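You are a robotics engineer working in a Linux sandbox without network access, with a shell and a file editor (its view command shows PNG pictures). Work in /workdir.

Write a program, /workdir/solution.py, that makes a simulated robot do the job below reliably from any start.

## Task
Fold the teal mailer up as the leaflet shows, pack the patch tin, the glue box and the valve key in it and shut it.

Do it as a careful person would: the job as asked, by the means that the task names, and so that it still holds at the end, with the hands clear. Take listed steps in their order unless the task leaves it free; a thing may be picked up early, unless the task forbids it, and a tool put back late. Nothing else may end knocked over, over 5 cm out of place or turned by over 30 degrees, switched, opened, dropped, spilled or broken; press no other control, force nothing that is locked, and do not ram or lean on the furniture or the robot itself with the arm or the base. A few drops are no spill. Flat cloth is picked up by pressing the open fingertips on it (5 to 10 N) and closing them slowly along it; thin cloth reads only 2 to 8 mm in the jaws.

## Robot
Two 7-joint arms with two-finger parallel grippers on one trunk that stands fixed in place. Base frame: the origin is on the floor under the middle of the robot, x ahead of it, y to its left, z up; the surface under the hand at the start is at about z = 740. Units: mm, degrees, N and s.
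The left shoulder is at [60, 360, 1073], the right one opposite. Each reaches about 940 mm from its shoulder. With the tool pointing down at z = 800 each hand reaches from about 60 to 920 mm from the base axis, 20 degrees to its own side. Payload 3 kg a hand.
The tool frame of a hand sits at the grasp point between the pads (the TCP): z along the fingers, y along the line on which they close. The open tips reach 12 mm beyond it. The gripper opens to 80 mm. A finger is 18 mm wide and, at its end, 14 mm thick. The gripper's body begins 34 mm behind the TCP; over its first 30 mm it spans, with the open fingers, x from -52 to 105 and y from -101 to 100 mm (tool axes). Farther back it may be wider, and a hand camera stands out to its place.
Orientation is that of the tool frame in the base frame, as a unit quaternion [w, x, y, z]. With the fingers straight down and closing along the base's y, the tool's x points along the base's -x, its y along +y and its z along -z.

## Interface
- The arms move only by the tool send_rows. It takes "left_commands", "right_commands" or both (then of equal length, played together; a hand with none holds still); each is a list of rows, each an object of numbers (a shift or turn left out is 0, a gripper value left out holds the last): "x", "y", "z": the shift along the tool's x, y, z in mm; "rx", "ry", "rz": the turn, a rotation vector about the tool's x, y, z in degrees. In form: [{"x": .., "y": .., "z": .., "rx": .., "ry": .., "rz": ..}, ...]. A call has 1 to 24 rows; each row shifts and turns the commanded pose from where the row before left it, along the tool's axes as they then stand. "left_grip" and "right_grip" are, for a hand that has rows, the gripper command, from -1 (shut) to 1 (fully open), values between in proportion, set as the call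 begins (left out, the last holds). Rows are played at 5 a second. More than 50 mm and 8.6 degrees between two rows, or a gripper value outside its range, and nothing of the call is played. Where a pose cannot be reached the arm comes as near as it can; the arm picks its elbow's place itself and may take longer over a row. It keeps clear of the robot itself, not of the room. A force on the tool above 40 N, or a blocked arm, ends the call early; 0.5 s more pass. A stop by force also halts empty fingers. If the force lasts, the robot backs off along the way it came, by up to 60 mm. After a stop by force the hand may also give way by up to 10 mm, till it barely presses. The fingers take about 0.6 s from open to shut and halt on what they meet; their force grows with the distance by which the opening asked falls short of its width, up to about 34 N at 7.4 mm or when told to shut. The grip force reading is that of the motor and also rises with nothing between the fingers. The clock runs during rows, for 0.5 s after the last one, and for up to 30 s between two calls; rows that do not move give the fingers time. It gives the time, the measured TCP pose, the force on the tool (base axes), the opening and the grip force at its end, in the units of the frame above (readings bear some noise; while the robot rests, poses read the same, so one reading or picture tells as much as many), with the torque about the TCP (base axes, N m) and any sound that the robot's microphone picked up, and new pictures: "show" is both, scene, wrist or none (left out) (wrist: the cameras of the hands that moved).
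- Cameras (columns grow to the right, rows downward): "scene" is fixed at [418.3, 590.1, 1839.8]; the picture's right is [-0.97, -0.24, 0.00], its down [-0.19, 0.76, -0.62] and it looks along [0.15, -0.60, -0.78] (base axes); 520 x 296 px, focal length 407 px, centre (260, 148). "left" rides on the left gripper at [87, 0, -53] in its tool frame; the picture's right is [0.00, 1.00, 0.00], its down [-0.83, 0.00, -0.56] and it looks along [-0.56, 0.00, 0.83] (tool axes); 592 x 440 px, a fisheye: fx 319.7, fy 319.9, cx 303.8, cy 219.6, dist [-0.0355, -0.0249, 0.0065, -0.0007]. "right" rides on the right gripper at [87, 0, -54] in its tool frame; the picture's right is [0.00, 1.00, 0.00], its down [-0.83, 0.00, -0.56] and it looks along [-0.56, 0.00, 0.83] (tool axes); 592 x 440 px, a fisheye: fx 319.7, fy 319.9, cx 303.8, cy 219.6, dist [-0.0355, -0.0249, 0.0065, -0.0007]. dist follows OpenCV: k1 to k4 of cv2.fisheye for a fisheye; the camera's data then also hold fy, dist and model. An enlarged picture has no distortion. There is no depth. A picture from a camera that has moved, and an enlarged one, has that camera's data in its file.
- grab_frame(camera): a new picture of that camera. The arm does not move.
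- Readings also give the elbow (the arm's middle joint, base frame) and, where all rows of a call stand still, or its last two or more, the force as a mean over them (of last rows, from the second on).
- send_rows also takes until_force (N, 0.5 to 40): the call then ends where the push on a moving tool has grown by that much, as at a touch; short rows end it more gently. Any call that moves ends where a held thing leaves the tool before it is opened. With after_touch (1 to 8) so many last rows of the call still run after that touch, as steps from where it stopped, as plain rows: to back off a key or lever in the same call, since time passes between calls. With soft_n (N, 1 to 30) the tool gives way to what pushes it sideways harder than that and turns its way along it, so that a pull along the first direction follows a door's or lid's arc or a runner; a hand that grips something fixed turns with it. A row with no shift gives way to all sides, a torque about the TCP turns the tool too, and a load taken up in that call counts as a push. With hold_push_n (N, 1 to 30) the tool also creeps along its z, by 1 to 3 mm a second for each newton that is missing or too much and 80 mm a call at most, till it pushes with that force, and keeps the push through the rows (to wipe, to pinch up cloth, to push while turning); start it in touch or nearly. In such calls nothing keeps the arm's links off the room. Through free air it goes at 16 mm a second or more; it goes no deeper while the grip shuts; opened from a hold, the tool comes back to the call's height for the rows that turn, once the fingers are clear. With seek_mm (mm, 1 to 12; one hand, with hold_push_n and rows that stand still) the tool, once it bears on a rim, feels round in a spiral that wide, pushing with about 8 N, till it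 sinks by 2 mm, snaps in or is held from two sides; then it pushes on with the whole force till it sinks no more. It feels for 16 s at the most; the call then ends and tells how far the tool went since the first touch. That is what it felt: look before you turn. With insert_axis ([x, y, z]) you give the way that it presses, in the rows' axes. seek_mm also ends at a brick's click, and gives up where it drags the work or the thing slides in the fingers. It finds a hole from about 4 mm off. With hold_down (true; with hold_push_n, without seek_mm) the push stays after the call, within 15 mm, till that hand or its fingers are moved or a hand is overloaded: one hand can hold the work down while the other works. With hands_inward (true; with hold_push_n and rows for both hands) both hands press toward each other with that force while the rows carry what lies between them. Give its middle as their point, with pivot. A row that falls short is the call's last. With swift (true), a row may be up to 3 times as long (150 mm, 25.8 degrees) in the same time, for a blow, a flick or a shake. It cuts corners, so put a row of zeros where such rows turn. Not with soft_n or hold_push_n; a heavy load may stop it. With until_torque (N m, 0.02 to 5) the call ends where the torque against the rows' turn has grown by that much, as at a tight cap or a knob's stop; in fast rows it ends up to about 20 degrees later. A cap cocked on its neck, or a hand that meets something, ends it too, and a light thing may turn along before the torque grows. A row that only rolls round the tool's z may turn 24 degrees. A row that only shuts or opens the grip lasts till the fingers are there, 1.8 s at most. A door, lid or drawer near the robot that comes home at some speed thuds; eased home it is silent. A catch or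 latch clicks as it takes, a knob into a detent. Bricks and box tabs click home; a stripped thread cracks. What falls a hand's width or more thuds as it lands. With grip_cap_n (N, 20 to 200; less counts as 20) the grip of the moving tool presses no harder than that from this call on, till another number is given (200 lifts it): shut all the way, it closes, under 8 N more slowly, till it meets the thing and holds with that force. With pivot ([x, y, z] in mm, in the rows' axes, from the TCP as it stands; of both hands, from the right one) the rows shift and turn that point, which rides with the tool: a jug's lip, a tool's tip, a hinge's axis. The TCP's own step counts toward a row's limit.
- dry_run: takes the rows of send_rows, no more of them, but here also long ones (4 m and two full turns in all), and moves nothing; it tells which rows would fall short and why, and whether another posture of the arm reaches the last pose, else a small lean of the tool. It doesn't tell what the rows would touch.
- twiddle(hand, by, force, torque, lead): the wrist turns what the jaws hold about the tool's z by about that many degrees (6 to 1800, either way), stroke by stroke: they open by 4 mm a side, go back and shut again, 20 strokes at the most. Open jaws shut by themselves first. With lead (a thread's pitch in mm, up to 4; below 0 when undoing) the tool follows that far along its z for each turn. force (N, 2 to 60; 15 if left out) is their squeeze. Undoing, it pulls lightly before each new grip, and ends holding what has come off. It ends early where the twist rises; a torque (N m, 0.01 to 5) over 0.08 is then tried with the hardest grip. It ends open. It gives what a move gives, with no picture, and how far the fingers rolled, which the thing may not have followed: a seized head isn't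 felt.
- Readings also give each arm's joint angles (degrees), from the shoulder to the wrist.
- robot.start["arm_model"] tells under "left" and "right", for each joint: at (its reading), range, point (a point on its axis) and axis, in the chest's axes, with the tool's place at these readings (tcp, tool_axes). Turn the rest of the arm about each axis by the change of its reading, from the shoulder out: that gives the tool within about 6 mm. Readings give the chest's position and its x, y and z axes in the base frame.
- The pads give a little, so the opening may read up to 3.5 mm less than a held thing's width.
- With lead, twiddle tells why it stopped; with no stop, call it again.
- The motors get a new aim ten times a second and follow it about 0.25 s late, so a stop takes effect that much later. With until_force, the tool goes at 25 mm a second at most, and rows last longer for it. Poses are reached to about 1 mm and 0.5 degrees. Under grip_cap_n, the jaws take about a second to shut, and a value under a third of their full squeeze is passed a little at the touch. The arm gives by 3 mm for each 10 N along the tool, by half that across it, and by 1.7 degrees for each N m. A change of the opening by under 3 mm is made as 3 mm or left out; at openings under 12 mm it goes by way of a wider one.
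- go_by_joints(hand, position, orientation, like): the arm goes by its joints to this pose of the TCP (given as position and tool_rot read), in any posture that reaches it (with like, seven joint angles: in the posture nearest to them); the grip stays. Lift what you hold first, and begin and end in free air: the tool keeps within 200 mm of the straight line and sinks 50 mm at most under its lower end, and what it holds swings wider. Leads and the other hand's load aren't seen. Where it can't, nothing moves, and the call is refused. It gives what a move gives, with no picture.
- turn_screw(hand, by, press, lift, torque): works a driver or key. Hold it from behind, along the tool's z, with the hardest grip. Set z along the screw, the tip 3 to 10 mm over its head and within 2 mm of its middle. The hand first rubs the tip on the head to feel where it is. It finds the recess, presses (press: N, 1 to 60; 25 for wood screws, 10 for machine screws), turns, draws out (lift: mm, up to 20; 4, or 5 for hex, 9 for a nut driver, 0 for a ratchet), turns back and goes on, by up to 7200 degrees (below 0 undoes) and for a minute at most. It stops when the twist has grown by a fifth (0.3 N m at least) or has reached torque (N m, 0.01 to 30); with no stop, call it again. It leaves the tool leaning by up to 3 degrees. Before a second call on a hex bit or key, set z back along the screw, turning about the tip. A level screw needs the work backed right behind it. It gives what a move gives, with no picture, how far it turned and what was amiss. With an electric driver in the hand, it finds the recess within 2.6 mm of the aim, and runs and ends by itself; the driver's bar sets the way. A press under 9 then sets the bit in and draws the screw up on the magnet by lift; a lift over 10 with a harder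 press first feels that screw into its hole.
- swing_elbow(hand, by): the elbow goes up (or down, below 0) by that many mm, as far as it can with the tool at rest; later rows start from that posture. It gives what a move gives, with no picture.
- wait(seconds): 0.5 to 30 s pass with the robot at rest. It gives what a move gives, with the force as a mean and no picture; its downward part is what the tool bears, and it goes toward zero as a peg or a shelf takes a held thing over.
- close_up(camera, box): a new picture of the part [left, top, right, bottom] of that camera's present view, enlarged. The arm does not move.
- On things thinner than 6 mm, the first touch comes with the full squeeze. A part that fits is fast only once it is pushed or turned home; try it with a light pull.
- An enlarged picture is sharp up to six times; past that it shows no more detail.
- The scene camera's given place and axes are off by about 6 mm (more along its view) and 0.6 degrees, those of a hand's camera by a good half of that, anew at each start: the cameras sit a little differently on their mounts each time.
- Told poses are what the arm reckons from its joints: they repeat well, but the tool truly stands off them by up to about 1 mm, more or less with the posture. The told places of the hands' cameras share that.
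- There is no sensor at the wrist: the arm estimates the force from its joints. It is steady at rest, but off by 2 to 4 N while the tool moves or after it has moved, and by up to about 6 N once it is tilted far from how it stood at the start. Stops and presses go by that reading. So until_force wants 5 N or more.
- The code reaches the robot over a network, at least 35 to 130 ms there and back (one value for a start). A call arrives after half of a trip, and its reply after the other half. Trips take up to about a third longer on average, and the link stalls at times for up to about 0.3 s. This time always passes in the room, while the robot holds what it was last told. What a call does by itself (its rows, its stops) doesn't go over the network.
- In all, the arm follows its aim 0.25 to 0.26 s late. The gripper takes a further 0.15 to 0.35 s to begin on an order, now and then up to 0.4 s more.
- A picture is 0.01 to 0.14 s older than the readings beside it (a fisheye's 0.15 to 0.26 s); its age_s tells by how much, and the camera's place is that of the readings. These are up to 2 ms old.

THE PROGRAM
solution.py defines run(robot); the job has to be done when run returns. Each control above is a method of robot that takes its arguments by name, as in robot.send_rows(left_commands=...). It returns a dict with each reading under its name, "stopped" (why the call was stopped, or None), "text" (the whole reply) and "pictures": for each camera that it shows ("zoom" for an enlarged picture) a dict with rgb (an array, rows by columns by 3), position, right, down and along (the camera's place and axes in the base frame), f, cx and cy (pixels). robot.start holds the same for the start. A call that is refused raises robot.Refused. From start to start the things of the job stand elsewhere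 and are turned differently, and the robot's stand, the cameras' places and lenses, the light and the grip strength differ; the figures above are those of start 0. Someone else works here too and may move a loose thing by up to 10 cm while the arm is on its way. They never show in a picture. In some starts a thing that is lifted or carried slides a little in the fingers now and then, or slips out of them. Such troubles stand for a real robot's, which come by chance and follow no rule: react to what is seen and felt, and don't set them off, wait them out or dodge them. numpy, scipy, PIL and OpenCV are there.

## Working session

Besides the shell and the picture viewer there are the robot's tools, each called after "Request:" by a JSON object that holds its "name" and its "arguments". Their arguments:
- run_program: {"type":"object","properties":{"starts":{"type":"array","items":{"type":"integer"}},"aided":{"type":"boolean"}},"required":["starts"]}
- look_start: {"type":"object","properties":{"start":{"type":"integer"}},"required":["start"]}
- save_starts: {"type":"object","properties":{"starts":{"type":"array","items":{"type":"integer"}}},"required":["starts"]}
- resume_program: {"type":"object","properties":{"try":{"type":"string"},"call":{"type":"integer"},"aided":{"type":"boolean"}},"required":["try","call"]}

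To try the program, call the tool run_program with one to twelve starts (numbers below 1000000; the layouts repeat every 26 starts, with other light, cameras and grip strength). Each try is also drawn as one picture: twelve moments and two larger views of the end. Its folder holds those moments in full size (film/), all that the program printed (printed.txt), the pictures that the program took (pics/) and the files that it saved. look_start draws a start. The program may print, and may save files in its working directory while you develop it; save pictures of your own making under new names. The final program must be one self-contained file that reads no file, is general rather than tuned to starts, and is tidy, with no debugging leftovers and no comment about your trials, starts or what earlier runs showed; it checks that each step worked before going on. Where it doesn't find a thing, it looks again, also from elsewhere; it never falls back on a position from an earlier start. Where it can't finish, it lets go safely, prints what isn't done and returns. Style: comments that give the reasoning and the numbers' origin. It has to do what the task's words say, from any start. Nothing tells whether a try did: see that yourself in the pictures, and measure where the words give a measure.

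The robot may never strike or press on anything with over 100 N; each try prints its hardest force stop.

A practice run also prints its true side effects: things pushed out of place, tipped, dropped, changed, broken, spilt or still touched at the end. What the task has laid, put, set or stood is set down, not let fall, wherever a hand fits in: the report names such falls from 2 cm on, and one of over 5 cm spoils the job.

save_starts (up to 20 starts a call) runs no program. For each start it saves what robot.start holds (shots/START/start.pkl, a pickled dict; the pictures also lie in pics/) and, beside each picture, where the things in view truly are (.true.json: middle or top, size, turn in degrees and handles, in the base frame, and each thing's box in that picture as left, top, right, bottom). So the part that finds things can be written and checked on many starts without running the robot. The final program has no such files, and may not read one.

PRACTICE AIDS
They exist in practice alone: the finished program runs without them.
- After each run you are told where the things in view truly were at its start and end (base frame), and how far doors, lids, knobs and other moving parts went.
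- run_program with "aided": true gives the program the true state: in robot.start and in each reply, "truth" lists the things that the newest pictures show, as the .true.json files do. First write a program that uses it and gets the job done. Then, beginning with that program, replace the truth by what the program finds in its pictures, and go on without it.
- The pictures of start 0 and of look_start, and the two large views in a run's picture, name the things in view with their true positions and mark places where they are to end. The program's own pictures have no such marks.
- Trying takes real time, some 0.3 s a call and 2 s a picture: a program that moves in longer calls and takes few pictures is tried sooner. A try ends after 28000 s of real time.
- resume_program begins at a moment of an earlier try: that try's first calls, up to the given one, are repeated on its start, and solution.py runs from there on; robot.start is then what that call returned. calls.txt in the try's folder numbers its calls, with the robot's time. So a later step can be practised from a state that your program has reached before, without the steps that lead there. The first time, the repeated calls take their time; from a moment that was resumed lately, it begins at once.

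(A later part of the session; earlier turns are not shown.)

```bash
cd /workdir; ls; cat mk.sh; cat dev.py; cat geo.py
```

```text
col.py
common.py
dev.py
e1.py
e10.py
e2.py
e3.py
e4.py
e5.py
e6.py
e7.py
e8.py
e9.py
geo.py
kin.py
last.sh
mk.sh
mont.py
pics
runs
shots
solution.py
st2.py
st3.py
start0
steps.py
t1.py
t2.py
t3.py
t4.py
t5.py
t6.py
tab.py
vis.py
#!/bin/bash
cat dev.py "$@" > solution.py
import numpy as np, json, re
from scipy.spatial.transform import Rotation as Rot
np.set_printoptions(precision=1,suppress=True,linewidth=200)
def q2R(q): return Rot.from_quat([q[1],q[2],q[3],q[0]]).as_matrix()
def R2q(R):
    x,y,z,w=Rot.from_matrix(R).as_quat(); return [w,x,y,z]
def Rx(a): return Rot.from_euler('x',a,degrees=True).as_matrix()
def Ry(a): return Rot.from_euler('y',a,degrees=True).as_matrix()
def Rz(a): return Rot.from_euler('z',a,degrees=True).as_matrix()
D=np.diag([-1.,1,-1])
V=lambda *a: np.array(a,float)
sind=lambda a: np.sin(np.radians(a))
cosd=lambda a: np.cos(np.radians(a))
HANDS=('left','right')
SHORT={'front wall':'F','back wall':'B','left front ear':'lfe','right front ear':'rfe','left back ear':'lbe','right back ear':'rbe','left outer wall':'lo','left wall top':'lt','left inner wall':'li','right outer wall':'ro','right wall top':'rt','right inner wall':'ri','lid':'lid','left lid wing':'lw','right lid wing':'rw','tuck flap':'tuck'}
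class SystemExit_(Exception): pass
class Dev:
    strict=True
    def joints(s): return {h:s.st[h+'_joint angles'] for h in HANDS}
    def __init__(s,robot):
        s.r=robot; s.st=robot.start; s.cmd={}; s.n=0; s.A={}; s.free=''
        s.o=V(0,0,0); s.Rb=np.eye(3)
        for h in HANDS: s.sync(h)
    def pressed(s,h,dz):
        p,R=s.cmd[h]; s.cmd[h]=(p-V(0,0,dz),R)
    def frame(s,x,y,yaw,z=740.):
        s.o=V(x,y,z); s.Rb=Rz(yaw)
    def sync(s,h):
        s.cmd[h]=(V(*s.st[h+'_position']),q2R(s.st[h+'_tool_rot']))
    def pose(s,h):
        p,R=s.cmd[h]; return s.Rb.T@(p-s.o),s.Rb.T@R
    def meas(s,h):
        return s.Rb.T@(V(*s.st[h+'_position'])-s.o),s.Rb.T@q2R(s.st[h+'_tool_rot'])
    def force(s,h): return s.Rb.T@V(*s.st.get(h+'_mean force',s.st[h+'_ft_force']))
    def go(s,left=None,right=None,step=40,turn=8,lg=None,rg=None,still=0,**kw):
        """left/right: (p,R) or list of them, box frame; lists of both hands are played in step."""
        W={h:([w] if isinstance(w,tuple) else list(w)) for h,w in (('left',left),('right',right)) if w is not None}
        G={'left':lg,'right':rg}
        for h in HANDS:
            if G[h] is not None and h not in W: W[h]=[s.pose(h)]
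        m=max(len(w) for w in W.values())
        for h in W: W[h]=[(s.o+s.Rb@np.asarray(p,float),s.Rb@R) for p,R in W[h]]; W[h]+=[W[h][-1]]*(m-len(W[h]))
        cur=dict(s.cmd); P={h:[] for h in W}
        for i in range(m):
            n=1
            for h in W:
                n=max(n,int(np.ceil(np.linalg.norm(W[h][i][0]-cur[h][0])/step-1e-6)),int(np.ceil(np.degrees(Rot.from_matrix(cur[h][1].T@W[h][i][1]).magnitude())/turn-1e-6)))
            for h in W:
                p0,R0=cur[h];p1,R1=W[h][i];rv=Rot.from_matrix(R0.T@R1).as_rotvec()
                P[h]+=[(p0+(p1-p0)*k/n,R0@Rot.from_rotvec(rv*k/n).as_matrix()) for k in range(1,n+1)]
                cur[h]=W[h][i]
        for h in W: P[h]+=[P[h][-1]]*still
        N=len(P[h]); show=kw.pop('show',None); retry=kw.pop('retry',0); loose=kw.pop('loose',0); a=-24
        while a+24<N:
            a+=24
            args=dict(kw)
            for h in W:
                rows=[]
                for p,R in P[h][a:a+24]:
                    p0,R0=s.cmd[h]; d=R0.T@(p-p0); r=np.degrees(Rot.from_matrix(R0.T@R).as_rotvec())
                    rows.append(dict(zip(('x','y','z','rx','ry','rz'),[round(float(t),4) for t in (*d,*r)])))
                    s.cmd[h]=(p,R)
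                args[h+'_commands']=rows
                if G[h] is not None: args[h+'_grip']=float(np.clip(G[h]/40-1,-1,1))
            if show and a+24>=N: args['show']=show
            s.st=s.r.send_rows(**args); s.n+=1
            odd=s.odd()
            if odd: print('  !',s.n,odd)
            if s.st['stopped'] or 'out of reach' in s.st['text'] or 'hold_push_n' in kw or 'soft_n' in kw:
                for h in (HANDS if s.st['stopped'] else W): s.sync(h)
                m=re.search(r'stopped in row (\d+)',s.st['text'])
                if m and 'held thing left' in s.st['text']: retry+=1
                if retry and m: retry-=1; a+=max(0,int(m[1])-2)-24; continue
                if ('out of reach' in s.st['text'] or s.st['stopped'] and 'until_force' not in kw) and s.strict and not loose: s.log('short'); print(s.joints()); raise SystemExit_()
                if s.st['stopped'] or 'out of reach' in s.st['text']: return False
        return True
    def joint_move(s,h,P):
        p,R=s.o+s.Rb@P[0],s.Rb@P[1]; g=1 if h=='right' else -1
        like=natural(s.r.start['arm_model'][h] if 'arm_model' in s.r.start else AM0[h],R,g)
        s.st=s.r.go_by_joints(hand=h,position=[float(x) for x in p],orientation=[float(x) for x in R2q(R)],like=[float(x) for x in like]); s.n+=1; s.sync('left'); s.sync('right'); s.cmd[h]=(p,R)
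        if s.odd(): print('  J',s.odd())
    def odd(s):
        return ' | '.join(l for l in s.st['text'].split('\n') if not l.startswith(('time_s','left_','right_','chest','left joints allow','right joints allow','truth','stops so far')))[:400]
    def wait(s,t):
        s.st=s.r.wait(seconds=t); s.n+=1
    def log(s,tag,hands=HANDS):
        o=f'[{s.n} {s.st["time_s"]:.0f}s] {tag}:'
        for h in hands:
            o+=f' {h[0].upper()} p{s.meas(h)[0]} e{s.meas(h)[0]-s.pose(h)[0]} F{s.force(h)} w{s.st[h+"_grip_width"]}/{s.st[h+"_grasp_force"]}'
        print(o)
    def truth(s,tag='',cam='scene',only=None):
        T={}
        for c in cam.split(','):
            r=s.r.grab_frame(camera=c); s.n+=1
            T.update({t['name']:t for t in r.get('truth',[])})
        m=T.get('teal mailer')
        print(f'   T[{s.n}] {tag}',(m['centre'],m['yaw'],m['tilt']) if m else None,' '.join(f'{k}={T["teal mailer "+n]["now"]:.1f}' for n,k in SHORT.items() if 'teal mailer '+n in T and (k in only.split() if only else abs(T['teal mailer '+n]['now'])>.5)))
        return T
    def locate(s,cam,tag='',only=None):
        T=s.truth(tag,cam,only); m=T['teal mailer']; A=[];B=[]
        for n,p in (('',(0,0)),(' inside',(4,0))):
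            if 'teal mailer'+n in T: t=T['teal mailer'+n]; A.append(p); B.append((t.get('centre') or t['top'])[:2])
        for n,p in (('front wall',(-51.5,0)),('back wall',(51.5,0)),('left outer wall',(0,88)),('right outer wall',(0,-88))):
            if 'teal mailer '+n in T: A.append(p); B.append(T['teal mailer '+n]['pivot'][:2])
        A=np.array(A,float);B=np.array(B,float); a=A-A.mean(0); b=B-B.mean(0); y0=np.radians(m['yaw']+90); y0=np.array([np.cos(y0),np.sin(y0)])*8000
        yaw=np.degrees(np.arctan2((a[:,0]*b[:,1]-a[:,1]*b[:,0]).sum()+y0[1],(a*b).sum()+y0[0]))
        c=B.mean(0)-Rz(yaw)[:2,:2]@A.mean(0); s.frame(c[0],c[1],yaw); s.T=T
        s.A.update({k:T['teal mailer '+n]['now'] for n,k in SHORT.items() if 'teal mailer '+n in T}); return T
    def ang(s,k):
        n=[a for a,b in SHORT.items() if b==k][0]; return s.T['teal mailer '+n]['now']
def at(pt,R,off):
    """pose that puts the tool-frame point off at pt"""
    return (np.asarray(pt,float)-R@np.asarray(off,float),R)

def Ra(ax,a): return Rot.from_rotvec(np.radians(a)*np.asarray(ax,float)).as_matrix()
Z=V(0,0,1)
def run(robot):
    try: main(robot)
    except SystemExit_: print('ABORT')
def zoom(d,h,P,half=40):
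    """enlarged picture round the box-frame point P"""
    p,R=d.meas(h); q=R.T@(V(*P)-p)-V(87,0,-53.5); x,y,z=q[1],q@V(-.83,0,-.56),q@V(-.56,0,.83)
    r=np.hypot(x,y); th=np.arctan2(r,z); td=th*(1-.0355*th**2-.0249*th**4); c=V(304+320*td*x/r,220+320*td*y/r)
    c=np.clip(c,(half*4/3,half),(592-half*4/3,440-half))
    d.r.close_up(camera=h,box=[int(c[0]-half*4/3),int(c[1]-half),int(c[0]+half*4/3),int(c[1]+half)]); d.n+=1
AM0={'left': {'at': [5.39, 6.71, 1.29, 125.25, -0.21, 48.05, 6.85], 'range': [[-164.0, 164.0], [-99.0, 99.0], [-164.0, 164.0], [6.0, 174.0], [-164.0, 164.0], [-33.0, 179.0], [-209.0, 119.0]], 'point': [[60.0, 360.0, 0.0], [60.0, 360.0, 0.0], [96.8, 356.5, 313.8], [178.2, 347.0, 304.2], [516.5, 306.9, 108.8], [516.5, 306.9, 108.8], [603.9, 296.5, 1.8]], 'axis': [[0.0, 0.0, -1.0], [0.0939, 0.9956, 0.0], [-0.1164, 0.011, -0.9931], [0.1161, 0.9932, -0.0026], [-0.7384, 0.0881, 0.6686], [0.1186, 0.9929, 0.0001], [0.0001, -0.0001, 1.0]], 'slides': [False, False, False, False, False, False, False], 'tcp': [603.9, 296.5, -98.2], 'tool_axes': [[-1.0, -0.0007, 0.0001], [-0.0007, 1.0, 0.0001], [-0.0001, 0.0001, -1.0]]}, 'right': {'at': [8.57, -1.77, 4.42, 132.42, 0.23, 49.43, 12.91], 'range': [[-164.0, 164.0], [-99.0, 99.0], [-164.0, 164.0], [6.0, 174.0], [-164.0, 164.0], [-33.0, 179.0], [-209.0, 119.0]], 'point': [[60.0, -360.0, 0.0], [60.0, -360.0, 0.0], [50.3, -361.5, 315.8], [130.7, -342.9, 318.4], [467.0, -265.8, 130.8], [467.0, -265.8, 130.8], [552.7, -246.2, 23.7]], 'axis': [[0.0, 0.0, 1.0], [-0.1489, 0.9888, 0.0], [-0.0306, -0.0046, 0.9995], [-0.2247, 0.9744, -0.0024], [0.7396, 0.1689, -0.6515], [-0.2221, 0.975, 0.0007], [-0.0016, 0.0004, -1.0]], 'slides': [False, False, False, False, False, False, False], 'tcp': [552.5, -246.2, -76.3], 'tool_axes': [[-1.0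, 0.0013, 0.0016], [0.0013, 1.0, 0.0004], [-0.0016, 0.0004, -1.0]]}}
def natural(m,R,g):
    """joint angles with the elbow up and the wrist bent the usual way that give the tool this orientation"""
    lim=np.array(m['range']); ax=np.array(m['axis'],float); ax/=np.linalg.norm(ax,axis=1)[:,None]
    def err(w):
        Q=np.eye(3)
        for a,q,q0 in zip(ax,(0,10,0,135,*w),m['at']): Q=Q@Ra(a,q-q0)
        return (Q@np.array(m['tool_axes']).T-R).ravel()
    from scipy.optimize import least_squares
    lo,hi=lim[4:,0].copy(),lim[4:,1]; lo[1]=5
    best=min((least_squares(err,(a,50,b),bounds=(lo,hi),x_scale=50) for a in (-100,0,100) for b in (-100,0,100)),key=lambda r:r.cost)
    return V(0,10,0,135,*best.x)
M=np.diag([1.,-1,1]); TIP=12.2; FX=8.8; FY=14.
def T(psi,az=0,lean=0): return Ra(np.cross(Z,V(cosd(az),sind(az),0)),lean)@Rz(psi)@D
FRONT,BACK,RIGHT,LEFT=180,0,-90,90
def mirv(P): return [(u,-v) for u,v in P]
EAR=[(54.5,85),(54.5,128),(58.5,131.5),(91,131.5),(104.5,107.5),(106,85)]
WING=[(112,77),(114.5,88),(122,100),(133,111),(146,120),(154,124),(184,124),(201,77)]
PAN={'base':(None,None,None,[(-51.5,-88),(51.5,-88),(51.5,88),(-51.5,88)]),
 'F':('base',(-51.5,0),(0,1,0),[(-51.5,-85.5),(-51.5,85.5),(-108.5,85.5),(-108.5,12),(-100,8.5),(-96.5,0),(-100,-8.5),(-108.5,-12),(-108.5,-85.5)]),
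 'B':('base',(51.5,0),(0,-1,0),[(51.5,-85.5),(109,-85.5),(109,85.5),(51.5,85.5)]),
 'lid':('B',(109,0),(0,-1,0),[(109,-77),(209,-77),(209,77),(109,77)]),
 'tuck':('lid',(209,0),(0,-1,0),[(209,-71.5),(239,-71.5),(253,-65.5),(259,-51.5),(259,51.5),(253,65.5),(239,71.5),(209,71.5)])}
for c,g in (('l',1),('r',-1)):
    m=(lambda P:P) if g>0 else mirv; ax=(g,0,0)
    PAN[c+'fe']=('F',(0,85*g),ax,m([(-u,v) for u,v in EAR])); PAN[c+'be']=('B',(0,85*g),ax,m(EAR)); PAN[c+'w']=('lid',(0,77*g),ax,m(WING))
    PAN[c+'o']=('base',(0,88*g),ax,m([(-52.5,88),(52.5,88),(52.5,146),(-52.5,146)]))
    PAN[c+'t']=(c+'o',(0,146*g),ax,m([(-48.5,146),(48.5,146),(48.5,153),(-48.5,153)]))
    PAN[c+'i']=(c+'t',(0,153*g),ax,m([(-48.3,153),(48.3,153),(45.3,207.5),(10,207.5),(10,210.5),(-10,210.5),(-10,207.5),(-45.3,207.5)]))
def xf(k,A):
    par,h,ax,_=PAN[k]
    if par is None: return A.get('R',np.eye(3)),A.get('t',np.zeros(3))
    R0,t0=xf(par,A); a=A.get(k,A.get(k[0]+'i',0) if k in('lt','rt') else 0); R=Ra(ax,a); h=V(*h,1.5)
    return R0@R,R0@(h-R@h)+t0
def pt(k,A,u,v,z=1.5):
    R,t=xf(k,A); return R@V(u,v,z)+t
```

```bash
cd /workdir; cat st2.py; cat st3.py; cat e9.py
```

```text
class Side:
    """w: the working hand, o: the other. Poses are written for w = right and mirrored for w = left."""
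    def __init__(s,d,w): s.d=d; s.w=w; s.o='left' if w=='right' else 'right'; s.m=np.eye(3) if w=='right' else M; s.c=w[0]
    def mir(s,x):
        if x is None: return None
        if isinstance(x,tuple): return (s.m@x[0],s.m@x[1]@s.m)
        return [s.mir(y) for y in x]
    def go(s,w=None,o=None,wg=None,og=None,**kw):
        return s.d.go(**{s.w:s.mir(w),s.o:s.mir(o),s.w[0]+'g':wg,s.o[0]+'g':og},**kw)
    def pose(s,k): return s.mir(s.d.pose(getattr(s,k)))
    def shift(s,k,*dp,**kw):
        p,R=s.pose(k); return s.go(**{k:(p+V(*dp),R)},**kw)
    def via(s,k,P,g=None):
        """turn the hand beside the box, where nothing is in the way of its 200 mm wide body"""
        sg=-1 if k=='w' else 1; p,R=s.pose(k); c=V(-30,sg*290,230)
        s.go(**{k:[(V(p[0],sg*max(sg*p[1],215),max(p[2],110)),R),(c,R)],k+'g':g},step=45,turn=8.4,loose=True)
        s.d.joint_move(getattr(s,k),s.mir((c,P[1])))
        s.go(**{k:P},step=45,turn=8.4)
def spin(R,sg):
    """the hand's turn about the vertical, within the range of its wrist (sg: +1 right arm)"""
    Q=R@D; a=np.degrees(np.arctan2(Q[1,0]-Q[0,1],Q[0,0]+Q[1,1]))
    return sg*((sg*a+115)%360-115)
def off(P,*dp): return (P[0]+V(*dp),P[1])
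def about(P,c,R): return (c+R@(P[0]-c),R@P[1])
def span(a,b,step): return np.linspace(a,b,int(np.ceil(abs(b-a)/step))+1)
def hold(s,pt,R,o,w,press=7,z0=8):
    s.go(o=at(V(*pt,45),R,o),og=w); s.go(o=at(V(*pt,z0),R,o),step=15)
    s.go(o=[at(V(*pt,z),R,o) for z in list(np.arange(z0-3,4.5,-3))+[4,3,3,2,0]+list(np.linspace(-2,3-press,3))],still=1,retry=2); s.d.log('hold',[s.o])
def unhold(s,up=45):
    s.shift('o',0,0,16,step=6); s.shift('o',0,0,up-6)
def drag(d,x,y,yaw,psi=-180):
    s=Side(d,'right')
    for k in range(3):
        dp=d.Rb.T@(V(x,y,740)-d.o); dy=yaw-np.degrees(np.arctan2(d.Rb[1,0],d.Rb[0,0]))
        if np.linalg.norm(dp)<4 and abs(dy)<2: return
        R=T(psi); hold(s,(0,0),R,(0,0,TIP),80,7)
        p0,R0=d.meas('left'); p,_=d.pose('left')
        d.go(left=(p+dp,Rz(dy)@R),step=6,turn=3,still=1)
        e=p0+dp-d.meas('left')[0]; e[2]=0
        d.go(left=(p+dp+e,Rz(dy)@R),step=3,still=1); d.log('drag',['left'])
        q=d.meas('left')[0]; d.go(left=(V(q[0],q[1],TIP+6),Rz(dy)@R),step=4); s.shift('o',0,0,60)
        d.locate('left')
def wall_pose(hu,r,a,R,v,gap=0,s=15):
    """closed fingers leaning to the front carry the edge of a panel that turns about u = hu"""
    e=V(-cosd(a),0,sind(a)); n=V(-sind(a),0,-cosd(a))
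    if a>55: return at(V(hu,v,1.5)+(r-s)*e+(1.5+gap)*n,R,(-FX,0,TIP))
    return at(V(hu,v,1.5)+r*e+(1.5+gap)*n,R,(-FX,0,TIP-s))
RF=T(0,FRONT,35)
def reverse_lift(d):
    s=Side(d,'right'); v=-28
    P=lambda a,gap=0: wall_pose(51.5,160,a,RF,v,gap)
    s.go(w=(V(-190,-150,120),T(0)),wg=0)
    hold(s,(85,0),T(-180,BACK,8),(FX,0,TIP),80,9)
    p=P(0,10)[0]; s.go(w=[(p+V(-30,0,60),RF),(p+V(-30,0,0),RF)]); s.go(w=P(0,10),step=10)
    s.go(w=[P(a) for a in range(0,43,3)],still=1); d.log('base up'); d.truth('','right')
    s.go(w=[P(a) for a in range(42,5,-3)]); s.shift('w',-40,0,0); unhold(s,60)
    d.A['B']=14; d.locate('right,left')
def front_wall(d):
    s=Side(d,"right"); v=-30
    hold(s,(22,22),T(-180,BACK,11),(FX,0,TIP),80,9,z0=14); d.locate('right')
    P=lambda a,gap=0: wall_pose(-51.5,57,a,RF,v,gap,np.interp(a,(100,140),(15,3)))
    p=P(0,10)[0]; s.go(w=(p+V(-30,0,0),RF)); s.go(w=P(0,10),step=10); d.free='F lfe rfe'
    s.go(w=[P(a) for a in range(0,136,8)]+[P(a) for a in range(134,168,3)],still=2); d.log('F 167'); d.truth('','right')
    s.go(w=[P(a) for a in range(156,60,-8)]); d.A.update(F=90,lfe=-37,rfe=-37); d.free=''; s.shift('w',-30,0,0); s.shift('w',0,-60,100); unhold(s,100); d.locate('right,left')
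RB=T(-90,RIGHT,45)
def lid_pose(a,gap=0,r=180):
    e=V(cosd(a),0,sind(a)); n=V(sind(a),0,-cosd(a)); sl=np.interp(a,(60,100),(15,22))
    pts=np.array([(x,y,z) for y in (-FY,FY) for x,z in ((FX,TIP-sl),(FX,TIP),(-FX,TIP))])@RB.T
    p=V(51.5,-71.5,1.5)+r*e; p[1]-=(RB@V(FX,0,TIP-sl))[1]
    return (p+n*(1.5+gap-(pts@n).min()),RB)
RS=T(-90,LEFT,12)
def back_wall(d):
    s=Side(d,'right'); P=lid_pose(15,10)
    s.via('w',(V(P[0][0],-210,130),RB),0)
    s.go(o=[(V(10,30,130),T(-90)),(V(-8,0,120),T(0)),(V(-8,0,80),T(0))]); hold(s,(-8,0),T(0),(0,0,TIP),80,z0=20)
    s.go(w=off(P,0,-45,0)); s.go(w=P,step=15); d.free='lid tuck rw lw B rbe lbe'
    s.go(w=[lid_pose(a) for a in range(20,81,5)]+[lid_pose(a) for a in range(75,29,-5)]); d.A['B']=32; unhold(s,100); d.locate('right')
    s.go(o=(V(0,195,110),RS),og=70); hold(s,(0,197),RS,(FX,0,TIP),70,9)
    s.go(w=[lid_pose(a) for a in range(35,146,5)],still=1); d.log('B 145'); d.truth('','left')
    s.go(w=[lid_pose(a) for a in range(140,54,-5)]); d.A.update(B=68,lid=4); d.free=''; s.shift('w',0,-90,0); unhold(s,100); d.locate('right,left,scene')
def ear_pose(k,W,a,R,z,rho=33,gap=0,ys=(-FY,FY),give=0):
    """The finger that stands outside the ear pushes it; a free wall gives way."""
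    sg=1 if k=='rbe' else -1; A={k:a,PAN[k][0]:W+(give*cosd(a) if not gap else 0)}; Rk,t=xf(k,A); n=Rk[:,2]; up=Rk[:,0]*sg
    pts=np.array([(x,y,TIP) for x in (-FX,FX) for y in ys])@R.T; low=pts[:,2].min()
    pts=np.vstack([pts,pts+np.outer((low+50-z-pts[:,2])/R[2,2],R[:,2])])
    w=np.exp((pts@n-(pts@n).max())/3.); c=w@pts/w.sum()
    p=pt(k,A,sg*51.5,-85-rho)-c; p-=n*(1.5+gap+(pts@n).max()-c@n)
    return p+up*(z-low-p[2])/up[2],R
def back_ear_pose(W,a,w,gap=0):
    az=np.interp(a,(0,100),(-96,-135)) if w else np.interp(a,(40,120),(-115,-150)); R=T(az+180,az,27)
    return ear_pose('rbe',W,a,R,28,np.interp(a,(20,80),(37,33)),gap,(-w/2-FY,-w/2) if w else (-FY,FY),8)
def pinch_pose(F,up=0): return about(at(V(-51.5,56,37+up),T(-90,LEFT,30),(0,0,TIP)),V(-51.5,0,1.5),Ry(F-90))
RFE=T(0,RIGHT,12)
def ears(s):
    d=s.d; c=s.c; F=d.A['F']; W=d.A['B']
    s.via('o',off(pinch_pose(F),-10,20,70),40); s.go(o=[pinch_pose(F,35),pinch_pose(F)],step=15); d.free='F'; s.go(og=0,still=3)
    s.go(o=pinch_pose(88,-1),turn=4,still=1); d.log('upright',[s.o]); d.A['F']=88; d.free=''
    P=lambda *a: back_ear_pose(W,*a); Q=P(0,50,12)
    s.via('w',off(Q,0,-45,70),50); s.go(w=[off(Q,0,-45,0),Q],step=20); d.free=c+'be'
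    s.go(w=[P(a,50) for a in range(0,101,10)]+[P(a,50) for a in range(90,29,-10)]); s.shift('w',0,-45,0); d.A[c+'be']=50; d.free=''; s.shift('w',0,0,90); d.locate(s.w+','+s.o)
    E=lambda a,gap=0: ear_pose('rfe',88,a,RFE,22,28,gap); a0=d.A[c+'fe']; Q=E(a0,12)
    s.go(w=off(Q,-5,-30,80),wg=0); s.go(w=[off(Q,0,0,60),Q],step=25); d.free=c+'fe'
    s.go(w=[E(a) for a in span(a0,180,10)],still=1); d.log('ear'); d.truth('',s.w+','+s.o); s.go(w=[E(a) for a in range(170,79,-10)]); d.A[c+'fe']=88; s.shift('w',0,-15,0); d.free=''; s.shift('w',0,-40,70)
    Q=P(48,0,8)
    s.go(w=off(Q,0,-45,70)); s.go(w=[off(Q,5,-35,0),Q],step=20); d.free=c+'be'
    s.go(w=[P(a,0) for a in range(50,151,10)]+[P(a,0) for a in range(140,69,-10)]); d.A[c+'be']=77; s.shift('w',0,-30,0); d.free=''; s.shift('w',-10,-40,90)
    s.go(o=pinch_pose(F,-1),turn=4); s.go(og=40,still=2); d.A['F']=F; s.go(o=pinch_pose(F,45),step=20); s.shift('o',0,40,50); d.locate(s.w+','+s.o+',scene')
def lid_grip_pose(B,lid,roll=0,out=0):
    """the other hand pinches the lid from its side, across the tuck's crease"""
    A=dict(B=B,lid=lid); R=Ry(90-B-lid)@T(-90,LEFT,55)
    return about(at(pt('lid',A,203,54),R,(0,0,TIP+out)),V(0,88,0),Rx(-roll))
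def grip_lid(s,to):
    d=s.d; d.locate(s.o+','+s.w+',scene'); B,lid=d.A['B'],d.A['lid']
    s.via('o',lid_grip_pose(B,lid,0,70),60); s.go(o=lid_grip_pose(B,lid),step=15); d.free='lid tuck lw rw'; s.go(og=0,still=4); d.log('lid pinch',[s.o])
    s.go(o=[lid_grip_pose(b,lid) for b in span(B,to,3)],still=1); d.A['B']=to; d.free=''; d.log('lid up',[s.o]); d.truth('',s.w+','+s.o)
def drop_lid(s,to):
    d=s.d; d.free='lid tuck lw rw'; s.go(o=[lid_grip_pose(b,d.A['lid']) for b in span(d.A['B'],to,3)]); d.A['B']=to; s.go(og=60,still=2); d.free=''; s.go(o=lid_grip_pose(to,d.A['lid'],0,80),step=25)
def flap_pose(a,gap=0,u=-42):
    e=V(0,-cosd(a),sind(a)); n=V(0,-sind(a),-cosd(a)); h=V(u,-88,1.5)
    if a>45: return at(h+101.5*e+(1.5+gap)*n,RB,(FX,0,TIP))
    return at(h+119.5*e+(1.5+gap)*n,RB,(FX,0,TIP-18))
def flap_up(s):
    d=s.d; c=s.c; G=lambda r: lid_grip_pose(d.A['B'],d.A['lid'],r); d.free=f'{c}o {c}t {c}i lid tuck lw rw'
    Q=at(V(-42,-185,32),RB,(FX,0,TIP))
    s.via('w',off(Q,0,-60,80),0); s.go(o=[G(r) for r in span(0,11,1.5)],still=1); d.truth('rolled',s.w)
    s.go(w=off(Q,0,-50,0)); s.go(w=Q,step=15); d.truth('under',s.w)
    s.go(w=flap_pose(25),o=G(0),step=6,still=1); d.log('flap 25'); d.truth('',s.w)
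    s.go(w=[flap_pose(a) for a in range(30,81,5)]+[flap_pose(a) for a in range(75,29,-5)]); s.shift('w',0,-60,0); d.A[c+'o']=34; d.free=''; s.shift('w',0,0,80); d.locate(s.w)
RW=T(0,RIGHT,8); WW=46
def roll_pose(a,th,gap=0,rho=36):
    A=dict(ro=a,rt=min(th*.6,65),ri=th-min(th*.6,65)); Rk,t=xf('ri',A); n=Rk[:,2]
    if a<82: return at(pt('ri',A,-8,-207.5)-n*(1.5+gap),RW,(0,WW/2+FY,TIP-18.5))
    pts=np.array([(0,y,TIP) for y in (WW/2,WW/2+FY)])@RW.T
    w=np.exp((pts@n-(pts@n).max())/3.); c=w@pts/w.sum()
    return pt('ri',A,-8,-153-rho)-c-n*(1.5+gap+(pts@n).max()-c@n),RW
def roll_wall(s):
    d=s.d; c=s.c; a0=d.A[c+'o']; Q=roll_pose(a0,0,10)
    s.via('w',off(Q,0,-30,70),WW); s.go(w=[off(Q,0,-30,0),Q],step=20); d.free=f'{c}o {c}t {c}i {c}fe {c}be'
    s.go(w=[roll_pose(a,0) for a in span(a0,90,5)]+[roll_pose(91,t) for t in range(10,31,10)],still=1); d.log('up'); d.truth('',s.o+','+s.w)
    for t0 in (40,70,100,130): s.go(w=[roll_pose(91,t) for t in range(t0,t0+21,10)],still=1); d.log('rolled'); d.truth('',s.o+','+s.w)
    P=lambda z: at(V(-8,-85,z),T(0),(0,0,TIP))
    s.go(w=P(24),wg=24,step=3,still=1); d.log('down'); d.truth('',s.w)
    s.go(wg=0,still=4); d.log('clamp'); d.truth('',s.o+','+s.w)
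    Q=s.pose('w')
    s.go(w=[(Q[0]-V(0,0,a*.15),Rx(-a)@Q[1]) for a in range(2,23,2)],still=1); d.log('lean'); d.truth('',s.o)
    s.go(wg=36,still=3); s.go(w=Q,turn=5); d.A.update({c+'o':90,c+'t':90,c+'i':90,c+'fe':90,c+'be':90}); s.shift('w',0,0,90); d.free=''; d.locate(s.w)
RH=T(-90+28,LEFT+28,48)
def hold_wall(s,press=4):
    """the other hand presses on the top of its side wall"""
    d=s.d; P=lambda z: lowest((-36,87,z),RH,0)
    s.via('o',off(P(62),-10,30,60),0); s.go(o=P(68),step=20)
    s.go(o=[P(z) for z in (65,63,62,61,60,59,61-press)],still=1,retry=2); d.log('hold wall',[s.o])
def firm(s,press=4):
    d=s.d
    if d.force(s.o)[2]<7: d.sync(s.o); s.shift('o',0,0,-press,step=2,still=1); d.log('again',[s.o])
def lowest(p,R,w):
    pts=np.array([(x,y,TIP) for x in (-FX,FX) for y in (-w/2-FY,w/2+FY)])@R.T
    k=np.exp(-(pts[:,2]-pts[:,2].min())/3.); c=k@pts/k.sum(); c[2]=pts[:,2].min()
    return (V(*p)-c,R)
def touch(p,n,R,ys,gap=0):
    """the pose in which the end of the finger between ys touches, at p, the face whose inward normal is n"""
    pts=np.array([(x,y,TIP) for x in (-FX,FX) for y in ys])@R.T; h=pts@n
    k=np.exp((h-h.max())/3.); c=k@pts/k.sum()
    return p-c-n*(gap+h.max()-c@n),R
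def wall_grip_pose(out,lean,u): return at(V(u,84.5,41),T(0,FRONT,lean),(0,0,TIP+out))
def grip_wall(s,lean,u):
    d=s.d; s.via('o',wall_grip_pose(75,lean,u),34); s.go(o=wall_grip_pose(0,lean,u),step=20); d.free='lo lt li lfe lbe ro rt ri rfe rbe'; s.go(og=0,still=4); d.log('wall grip',[s.o]); d.free=''
def leave_wall(s):
    d=s.d; d.free='lo lt li lfe lbe ro rt ri rfe rbe'; s.go(og=34,still=2); d.free=''; p,R=s.pose('o'); s.go(o=(p-R[:,2]*75,R),step=25); s.shift("o",0,140,20)
VT=-57; RA=T(90,RIGHT,10)
def tuck_pose(t,out=0):
    return at(pt('tuck',dict(B=90,tuck=t),209+14+out,VT),Ry(-t)@T(90),(0,0,TIP))
def anvil_pose(t,gap=0):
    A=dict(B=90,tuck=t)
    if t<=90: return lowest(pt('tuck',A,259,-40,0)+V(0,0,gap+1.5*cosd(t)),RA,0)
    return touch(pt('tuck',A,209+37,-40,0),xf('tuck',A)[0][:,2],RA,(-FY,FY) if 0 else (-FY,-FY+.1) if RA[0,1]<0 else (FY,FY-.1))
def crease_tuck(s):
    d=s.d; tr=lambda t:(d.log(t),d.truth('',s.o+',scene','B lid tuck'))
    s.via('w',off(tuck_pose(0,70),0,-100,0),40); s.go(w=tuck_pose(0,60)); d.free='tuck lid'; s.go(w=tuck_pose(0),step=20); s.go(wg=0,still=4); d.log('astride')
    s.go(w=[tuck_pose(t) for t in range(5,71,5)],still=1); tr('tuck 70')
    s.go(w=[tuck_pose(t) for t in range(65,31,-5)]); s.go(wg=30,still=2); d.A['tuck']=33; s.go(w=tuck_pose(35,60),step=20); d.free=''; d.locate(s.w+','+s.o+',scene','','B lid tuck')
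    t0=d.A['tuck']; s.go(w=anvil_pose(t0,25),wg=0); s.go(w=anvil_pose(t0,3),step=15); d.free='tuck'
    s.go(w=[anvil_pose(t) for t in span(t0,90,6)],still=1); tr('tuck 90')
    s.go(w=[anvil_pose(t) for t in span(96,144,6)],still=1); tr('tuck 144')
    s.go(w=[anvil_pose(t) for t in range(134,63,-10)]); d.A['tuck']=76; d.free=''; s.shift('w',0,0,40); d.locate(s.w+','+s.o+',scene','','B lid tuck')
RWG=T(-90,RIGHT,72); WG=50
def wing_pose(a,gap=0,w=WG,rho=36):
    """the front finger pushes the wing round; the rear one comes to stand behind the lid"""
    A=dict(B=90,rw=a); y=-np.sign(RWG[0,1])
    p,R=touch(pt('rw',A,109+55,-77-rho,0),xf('rw',A)[0][:,2],RWG,(y*w/2,y*(w/2+FY)),gap)
    p[2]=59+55-(RWG@V(0,0,TIP))[2]
    return p,RWG
def fold_wing(s,a=156):
    d=s.d; c=s.c; Q=wing_pose(0,12); tr=lambda t:(d.log(t),d.truth('',s.w+',scene','B lid tuck lw rw'))
    s.via('w',off(Q,0,-70,30),WG); s.go(w=[off(Q,0,-60,0),Q],step=20); d.free=c+'w'
    s.go(w=[wing_pose(a) for a in range(0,61,10)],still=1); tr('wing 60')
    s.go(w=[wing_pose(a) for a in range(70,141,10)],still=1); tr('wing 140')
    g=3+36*sind(a); d.free=c+'w lid'; s.go(w=wing_pose(a,0,g),wg=g,step=5,still=3); tr('wing squeeze %.1f'%g)
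    s.go(w=wing_pose(140),wg=WG,step=5,still=2); s.go(w=[wing_pose(a) for a in range(130,69,-10)]); d.A[c+'w']=92; d.free=''; s.shift('w',0,-60,0); d.locate(s.w+',scene','','B lid tuck lw rw')
RG=44
def roof_pose(lid,t=112,gap=0):
    """the front finger's tip lies on the tuck; at 112 degrees the rear one just reaches the lid"""
    A=dict(B=90,tuck=t); R=T(90,BACK,34); y=-np.sign(R[0,1])
    return about(touch(pt('tuck',A,209+36,0,0),xf('tuck',A)[0][:,2],R,(y*RG/2,y*(RG/2+FY)),gap),V(51.5,0,59),Ry(-lid))
def press_pose(a,lean=8,r=82):
    A=dict(B=90,lid=a); R=T(90,FRONT,lean); y=np.sign(R[0,1])
    return touch(pt('lid',A,109+r,0,0),xf('lid',A)[0][:,2],R,(y*40,y*54))
def close_lid(s):
    d=s.d; l0,t0=d.A['lid'],d.A['tuck']; Q=roof_pose(l0,t0,8); tr=lambda t:(d.log(t),d.truth('',s.o+',scene','B F lid tuck lw rw'))
    s.via('w',off(Q,0,-100,60),RG); s.go(w=[off(Q,0,0,40),Q],step=20); d.free='lid tuck'; firm(s)
    s.go(w=[roof_pose(l0,t) for t in span(t0,112,5)],still=1); tr('tuck 112')
    s.go(w=[roof_pose(a) for a in span(l0,32,4)],still=1); tr('lid 32')
    s.go(w=[roof_pose(a) for a in range(36,57,4)],still=1); tr('lid 56')
    s.go(w=[roof_pose(a) for a in range(58,71,3)],still=1); tr('lid 70')
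    s.go(w=press_pose(71,30,66),wg=80,step=5,still=2); tr('open')
    s.go(w=[press_pose(a,np.interp(a,(71,80),(30,8)),np.interp(a,(71,80),(66,74))) for a in (74,77,80)],still=1); tr('lid 80')
    for a in ((83,86),(88,90),(91,92),(93,94)): s.go(w=[press_pose(x,8,74) for x in a],still=1); tr('lid %d'%a[-1])
    s.shift('w',0,0,50); tr('free')
def main(robot):
    d=Dev(robot); d.locate('left,right,scene'); R,L=Side(d,'right'),Side(d,'left')
    for f,a in ((grip_wall,(R,30,-20)),(crease_tuck,(R,)),(fold_wing,(R,)),(leave_wall,(R,)),(grip_wall,(L,30,-20)),(fold_wing,(L,)),(leave_wall,(L,)),(R.via,('w',(V(-30,-290,230),T(90)))),(d.locate,('left,right,scene',)),(hold_wall,(R,)),(close_lid,(R,)),(unhold,(R,))):
        print('@@',f.__name__,d.n); f(*a)
    d.wait(10); d.locate('left,right,scene')
```

```bash
cd /workdir; cat col.py; cat t5.py; cat vis.py; cat last.sh; cat mont.py; ls runs | tail -15; ls start0/pics
```

```text
from dev import *
exec(open('/workdir/geo.py').read()); exec(open('/workdir/st2.py').read()); exec(open('/workdir/st3.py').read())
import cv2
_S={}
def samples(k):
    if k not in _S:
        P=np.array(PAN[k][3],float); o=[]
        for a,b in zip(P,np.roll(P,-1,0)): o+=list(np.linspace(a,b,int(np.linalg.norm(a-b)/1.5)+2))
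        for u in np.arange(P[:,0].min(),P[:,0].max(),2.5):
            for v in np.arange(P[:,1].min(),P[:,1].max(),2.5):
                if cv2.pointPolygonTest(P.astype(np.float32),(float(u),float(v)),False)>0: o.append((u,v))
        _S[k]=np.c_[o,np.full(len(o),1.5)]
    return _S[k]
def parts(w):
    h=w/2; P={}
    for n,g in (('f+',1),('f-',-1)):
        P[n]=[((-8.8,8.8),sorted((g*h,g*(h+14))),(-6,12.2)),((-9.5,9.5),sorted((g*(h+1),g*(h+18))),(-20,-6)),((-10.5,10.5),sorted((g*(h+1),g*(h+24))),(-36,-20))]
    P['body']=[((-19,19),(-101,101),(-50,-34)),((-25,25),(-101,101),(-85,-50)),((-31,31),(-90,90),(-102,-85))]
    P['l7']=[((-44,44),(-44,44),(-260,-102))]
    P['blk']=[((-52,-20),(-16,16),(-83,-45))]
    P['cam']=[((70,105),(-22,22),(-72,-35)),((20,80),(-15,15),(-100,-70))]
    return P
def sdf(X,b):
    b=np.array(b,float); q=np.abs(X-b.mean(1))-(b[:,1]-b[:,0])/2
def hpts(pose,w):
    p,R=pose; o={}
    for n,bs in parts(w).items():
        X=[]
        for b in bs:
            g=[np.linspace(lo,hi,max(2,int((hi-lo)/6)+1)) for lo,hi in b]; G=np.stack(np.meshgrid(*g),-1).reshape(-1,3); X.append(G[sdf(G,b)>-.1])
        o[n]=np.vstack(X)@R.T+p
    return o
def chk(pose,w,A,lim=8,other=None,skip=''):
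    p,R=pose; out=[]
    for k in PAN:
        if k in skip.split(): continue
        Rk,t=xf(k,A); X=(samples(k)@Rk.T+t-p)@R; X=X[(abs(X[:,0])<120)&(abs(X[:,1])<115)&(X[:,2]<25)]
        if not len(X): continue
        for n,bs in parts(w).items():
            d=min(sdf(X,b).min() for b in bs)-1.5
            if d<lim: out.append((round(d,1),n,k))
    H=hpts(pose,w)
    for n,X in H.items():
        if X[:,2].min()<lim: out.append((round(X[:,2].min(),1),n,'TABLE'))
    if other is not None and np.linalg.norm(other[0][0]-p)<330:
        (p2,R2),w2=other
        for n,X in H.items():
            for n2,bs in parts(w2).items():
                d=min(sdf((X-p2)@R2,b).min() for b in bs)
                if d<lim+10: out.append((round(d,1),n,'O'+n2))
    return ' '.join(f'{n}/{k}:{d}' for d,n,k in sorted(out))
def draw(fn,hands,A,views=((180,25),(-90,5),(180,89.9)),s=1.3,c=V(0,0,70),size=480):
    ims=[]
    for az,el in views:
        e=V(cosd(az)*cosd(el),sind(az)*cosd(el),sind(el)); r=np.cross(Z,e); r/=np.linalg.norm(r); up=np.cross(e,r); F=[]
        for k in PAN:
            Rk,t=xf(k,A); P=np.c_[PAN[k][3],np.full(len(PAN[k][3]),1.5)]@Rk.T+t; F.append((P,(150,140,20)))
        for ((p,R),w),col in zip(hands,((60,60,220),(40,160,40))):
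            for n,bs in parts(w).items():
                for b in bs:
                    for i in range(3):
                        for j in (0,1):
                            q=np.zeros((4,3)); q[:,i]=b[i][j]; q[:,(i+1)%3]=np.array(b[(i+1)%3])[[0,0,1,1]]; q[:,(i+2)%3]=np.array(b[(i+2)%3])[[0,1,1,0]]; F.append((q@R.T+p,col))
        im=np.full((size,size,3),255,np.uint8)
        for P,col in F: cv2.polylines(im,[np.int32(np.c_[size/2+s*(P-c)@r,size/2-s*(P-c)@up]*8)],True,col,1,cv2.LINE_AA,3)
        ims.append(im)
    cv2.imwrite(fn,np.hstack(ims))

import inspect
class Mock(Dev):
    def __init__(s,A={},L=(V(0,255,200),T(-90)),R=(V(-50,-255,200),T(0))):
        s.A=dict(A); s.free=''; s.o=V(0,0,0); s.Rb=np.eye(3); s.cmd={'left':L,'right':R}; s.w={'left':80,'right':80}; s.n=0; s.path=[]
    def meas(s,h): return s.pose(h)
    def force(s,h): return V(0,0,10)
    def log(s,*a): pass
    def truth(s,*a): pass
    def locate(s,*a): pass
    def joint_move(s,h,P): s.cmd[h]=P
    def go(s,left=None,right=None,lg=None,rg=None,**kw):
        W={h:([w] if isinstance(w,tuple) else list(w)) for h,w in (('left',left),('right',right)) if w is not None}; bad={}
        for h,g in (('left',lg),('right',rg)):
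            if g is not None: s.w[h]=g
        for h in W:
            o='left' if h=='right' else 'right'
            for P in W[h]:
                p0,R0=s.cmd[h]; rv=Rot.from_matrix(R0.T@P[1]).as_rotvec(); n=int(max(np.linalg.norm(P[0]-p0)/20,np.degrees(np.linalg.norm(rv))/12))+1
                for k in range(1,n+1):
                    Q=(p0+(P[0]-p0)*k/n,R0@Rot.from_rotvec(rv*k/n).as_matrix()); s.path.append({h:Q,o:s.cmd[o]})
                    if s.check:
                      for x in chk(Q,s.w[h],s.A,3,(s.cmd[o],s.w[o]),s.free+' base').split():
                        a,b=x.split(':')
                        if not(a[0]=='f' and a.endswith('TABLE')) and float(b)<(8 if '/O' in a else 3): bad[a]=min(bad.get(a,99),float(b))
                s.cmd[h]=P
        if bad:
            f=[x for x in inspect.stack() if x.function not in('go','shift','via','hold','unhold')][0]; print(f.function,f.lineno,list(W),bad)
        return True
    check=True
from col import *
A=dict(F=90,B=90,lid=0); A.update({c+k:90 for c in 'lr' for k in ('fe','be','o','t','i')})
d=Mock(A,L=(V(0,255,200),T(-90)),R=(V(-50,-255,200),T(0))); R,L=Side(d,'right'),Side(d,'left')
grip_wall(R,30,-20); crease_tuck(R); fold_wing(R); leave_wall(R); grip_wall(L,30,-20); fold_wing(L); leave_wall(L); R.via('w',(V(-30,-290,230),T(90)))
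hold_wall(R); d.check=False; close_lid(R)
for a in (0,20,32,45,56,70): P=roof_pose(a); print(a,P[0],P[1][:,2],chk(P,RG,{**d.A,'lid':a,'tuck':112},4,(d.cmd['left'],0)))
for a,l,r in ((71,30,66),(80,8,74),(90,8,74)): P=press_pose(a,l,r); print(a,P[0],P[1][:,2],chk(P,80,{**d.A,'lid':a,'tuck':95},4,(d.cmd['left'],0)))
for t in (33,60,90,96,120,144): P=anvil_pose(t); print(t,P[0],chk(P,0,{**d.A,'lid':0,'tuck':t,'rw':0,'lw':0},4))
import numpy as np, json, cv2
from PIL import Image
def load(f):
    f=f.replace('.png','')
    p=json.load(open(f+'.json'))
    for k in ('position','right','down','along'): p[k]=np.array(p[k],float)
    p['rgb']=np.array(Image.open(f+'.png').convert('RGB'))
    return p
def project(pic,P):
    d=np.asarray(P,float)-pic['position']
    x,y,z=d@pic['right'],d@pic['down'],d@pic['along']
    if pic.get('model')=='fisheye':
        r=np.maximum(np.hypot(x,y),1e-9);th=np.arctan2(r,z);k=pic['dist']
        td=th*(1+k[0]*th**2+k[1]*th**4+k[2]*th**6+k[3]*th**8)
        return np.stack([pic['cx']+pic['f']*td*x/r,pic['cy']+pic['fy']*td*y/r],-1)
    z=np.maximum(z,1e-6)
    return np.stack([pic['cx']+pic['f']*x/z,pic['cy']+pic.get('fy',pic['f'])*y/z],-1)
def ortho(pic,c,yaw,ur,vr,z,s):
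    u=np.arange(ur[0],ur[1],1/s);v=np.arange(vr[0],vr[1],1/s)
    U,V=np.meshgrid(u,v,indexing='ij')
    a=np.radians(yaw)
    P=np.stack([c[0]+U*np.cos(a)-V*np.sin(a),c[1]+U*np.sin(a)+V*np.cos(a),U*0+z],-1)
    m=project(pic,P).astype(np.float32)
    return cv2.remap(pic['rgb'],m[...,0],m[...,1],cv2.INTER_CUBIC)
#!/bin/bash
d=$(ls -d /workdir/runs/* | tail -1); echo $d; cat $d/printed.txt
import sys
from PIL import Image, ImageDraw
def mont(files,out,cols=3,w=None,rot=0):
    ims=[Image.open(f).convert('RGB').rotate(rot) for f in files]
    if w: ims=[i.resize((w,int(i.height*w/i.width)),Image.LANCZOS) for i in ims]
    W=max(i.width for i in ims);H=max(i.height for i in ims)
    M=Image.new('RGB',(W*cols,H*((len(ims)+cols-1)//cols)))
    for k,i in enumerate(ims):
        ImageDraw.Draw(i).text((3,3),files[k].split('/')[-1],fill=(255,255,0))
        M.paste(i,((k%cols)*W,(k//cols)*H))
    M.save(out)
if __name__=='__main__':
    mont(sys.argv[4:],sys.argv[1],int(sys.argv[2]),int(sys.argv[3]) or None)
044_start15
045_start15
046_start15
047_start15
048_start15
049_start15
050_start20
050_start4
050_start41
050_start5
051_start15
052_start15
053_start15
054_start15
055_start15
000_left.json
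000_left.png
000_right.json
000_right.png
000_scene.json
000_scene.png
```

View /workdir/start0/pics/000_scene.png

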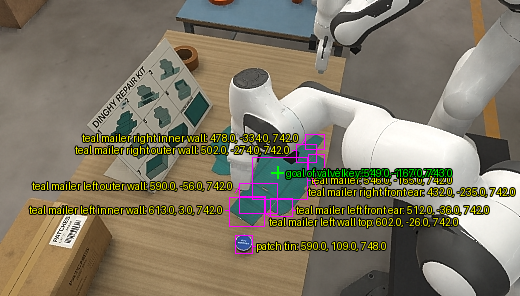

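```bash
cd /workdir; sed -i 's/def fold_wing(s,a=156)/def fold_wing(s,a=164)/' st3.py; ./mk.sh geo.py st2.py st3.py e9.py
```

```text
(no output)
```

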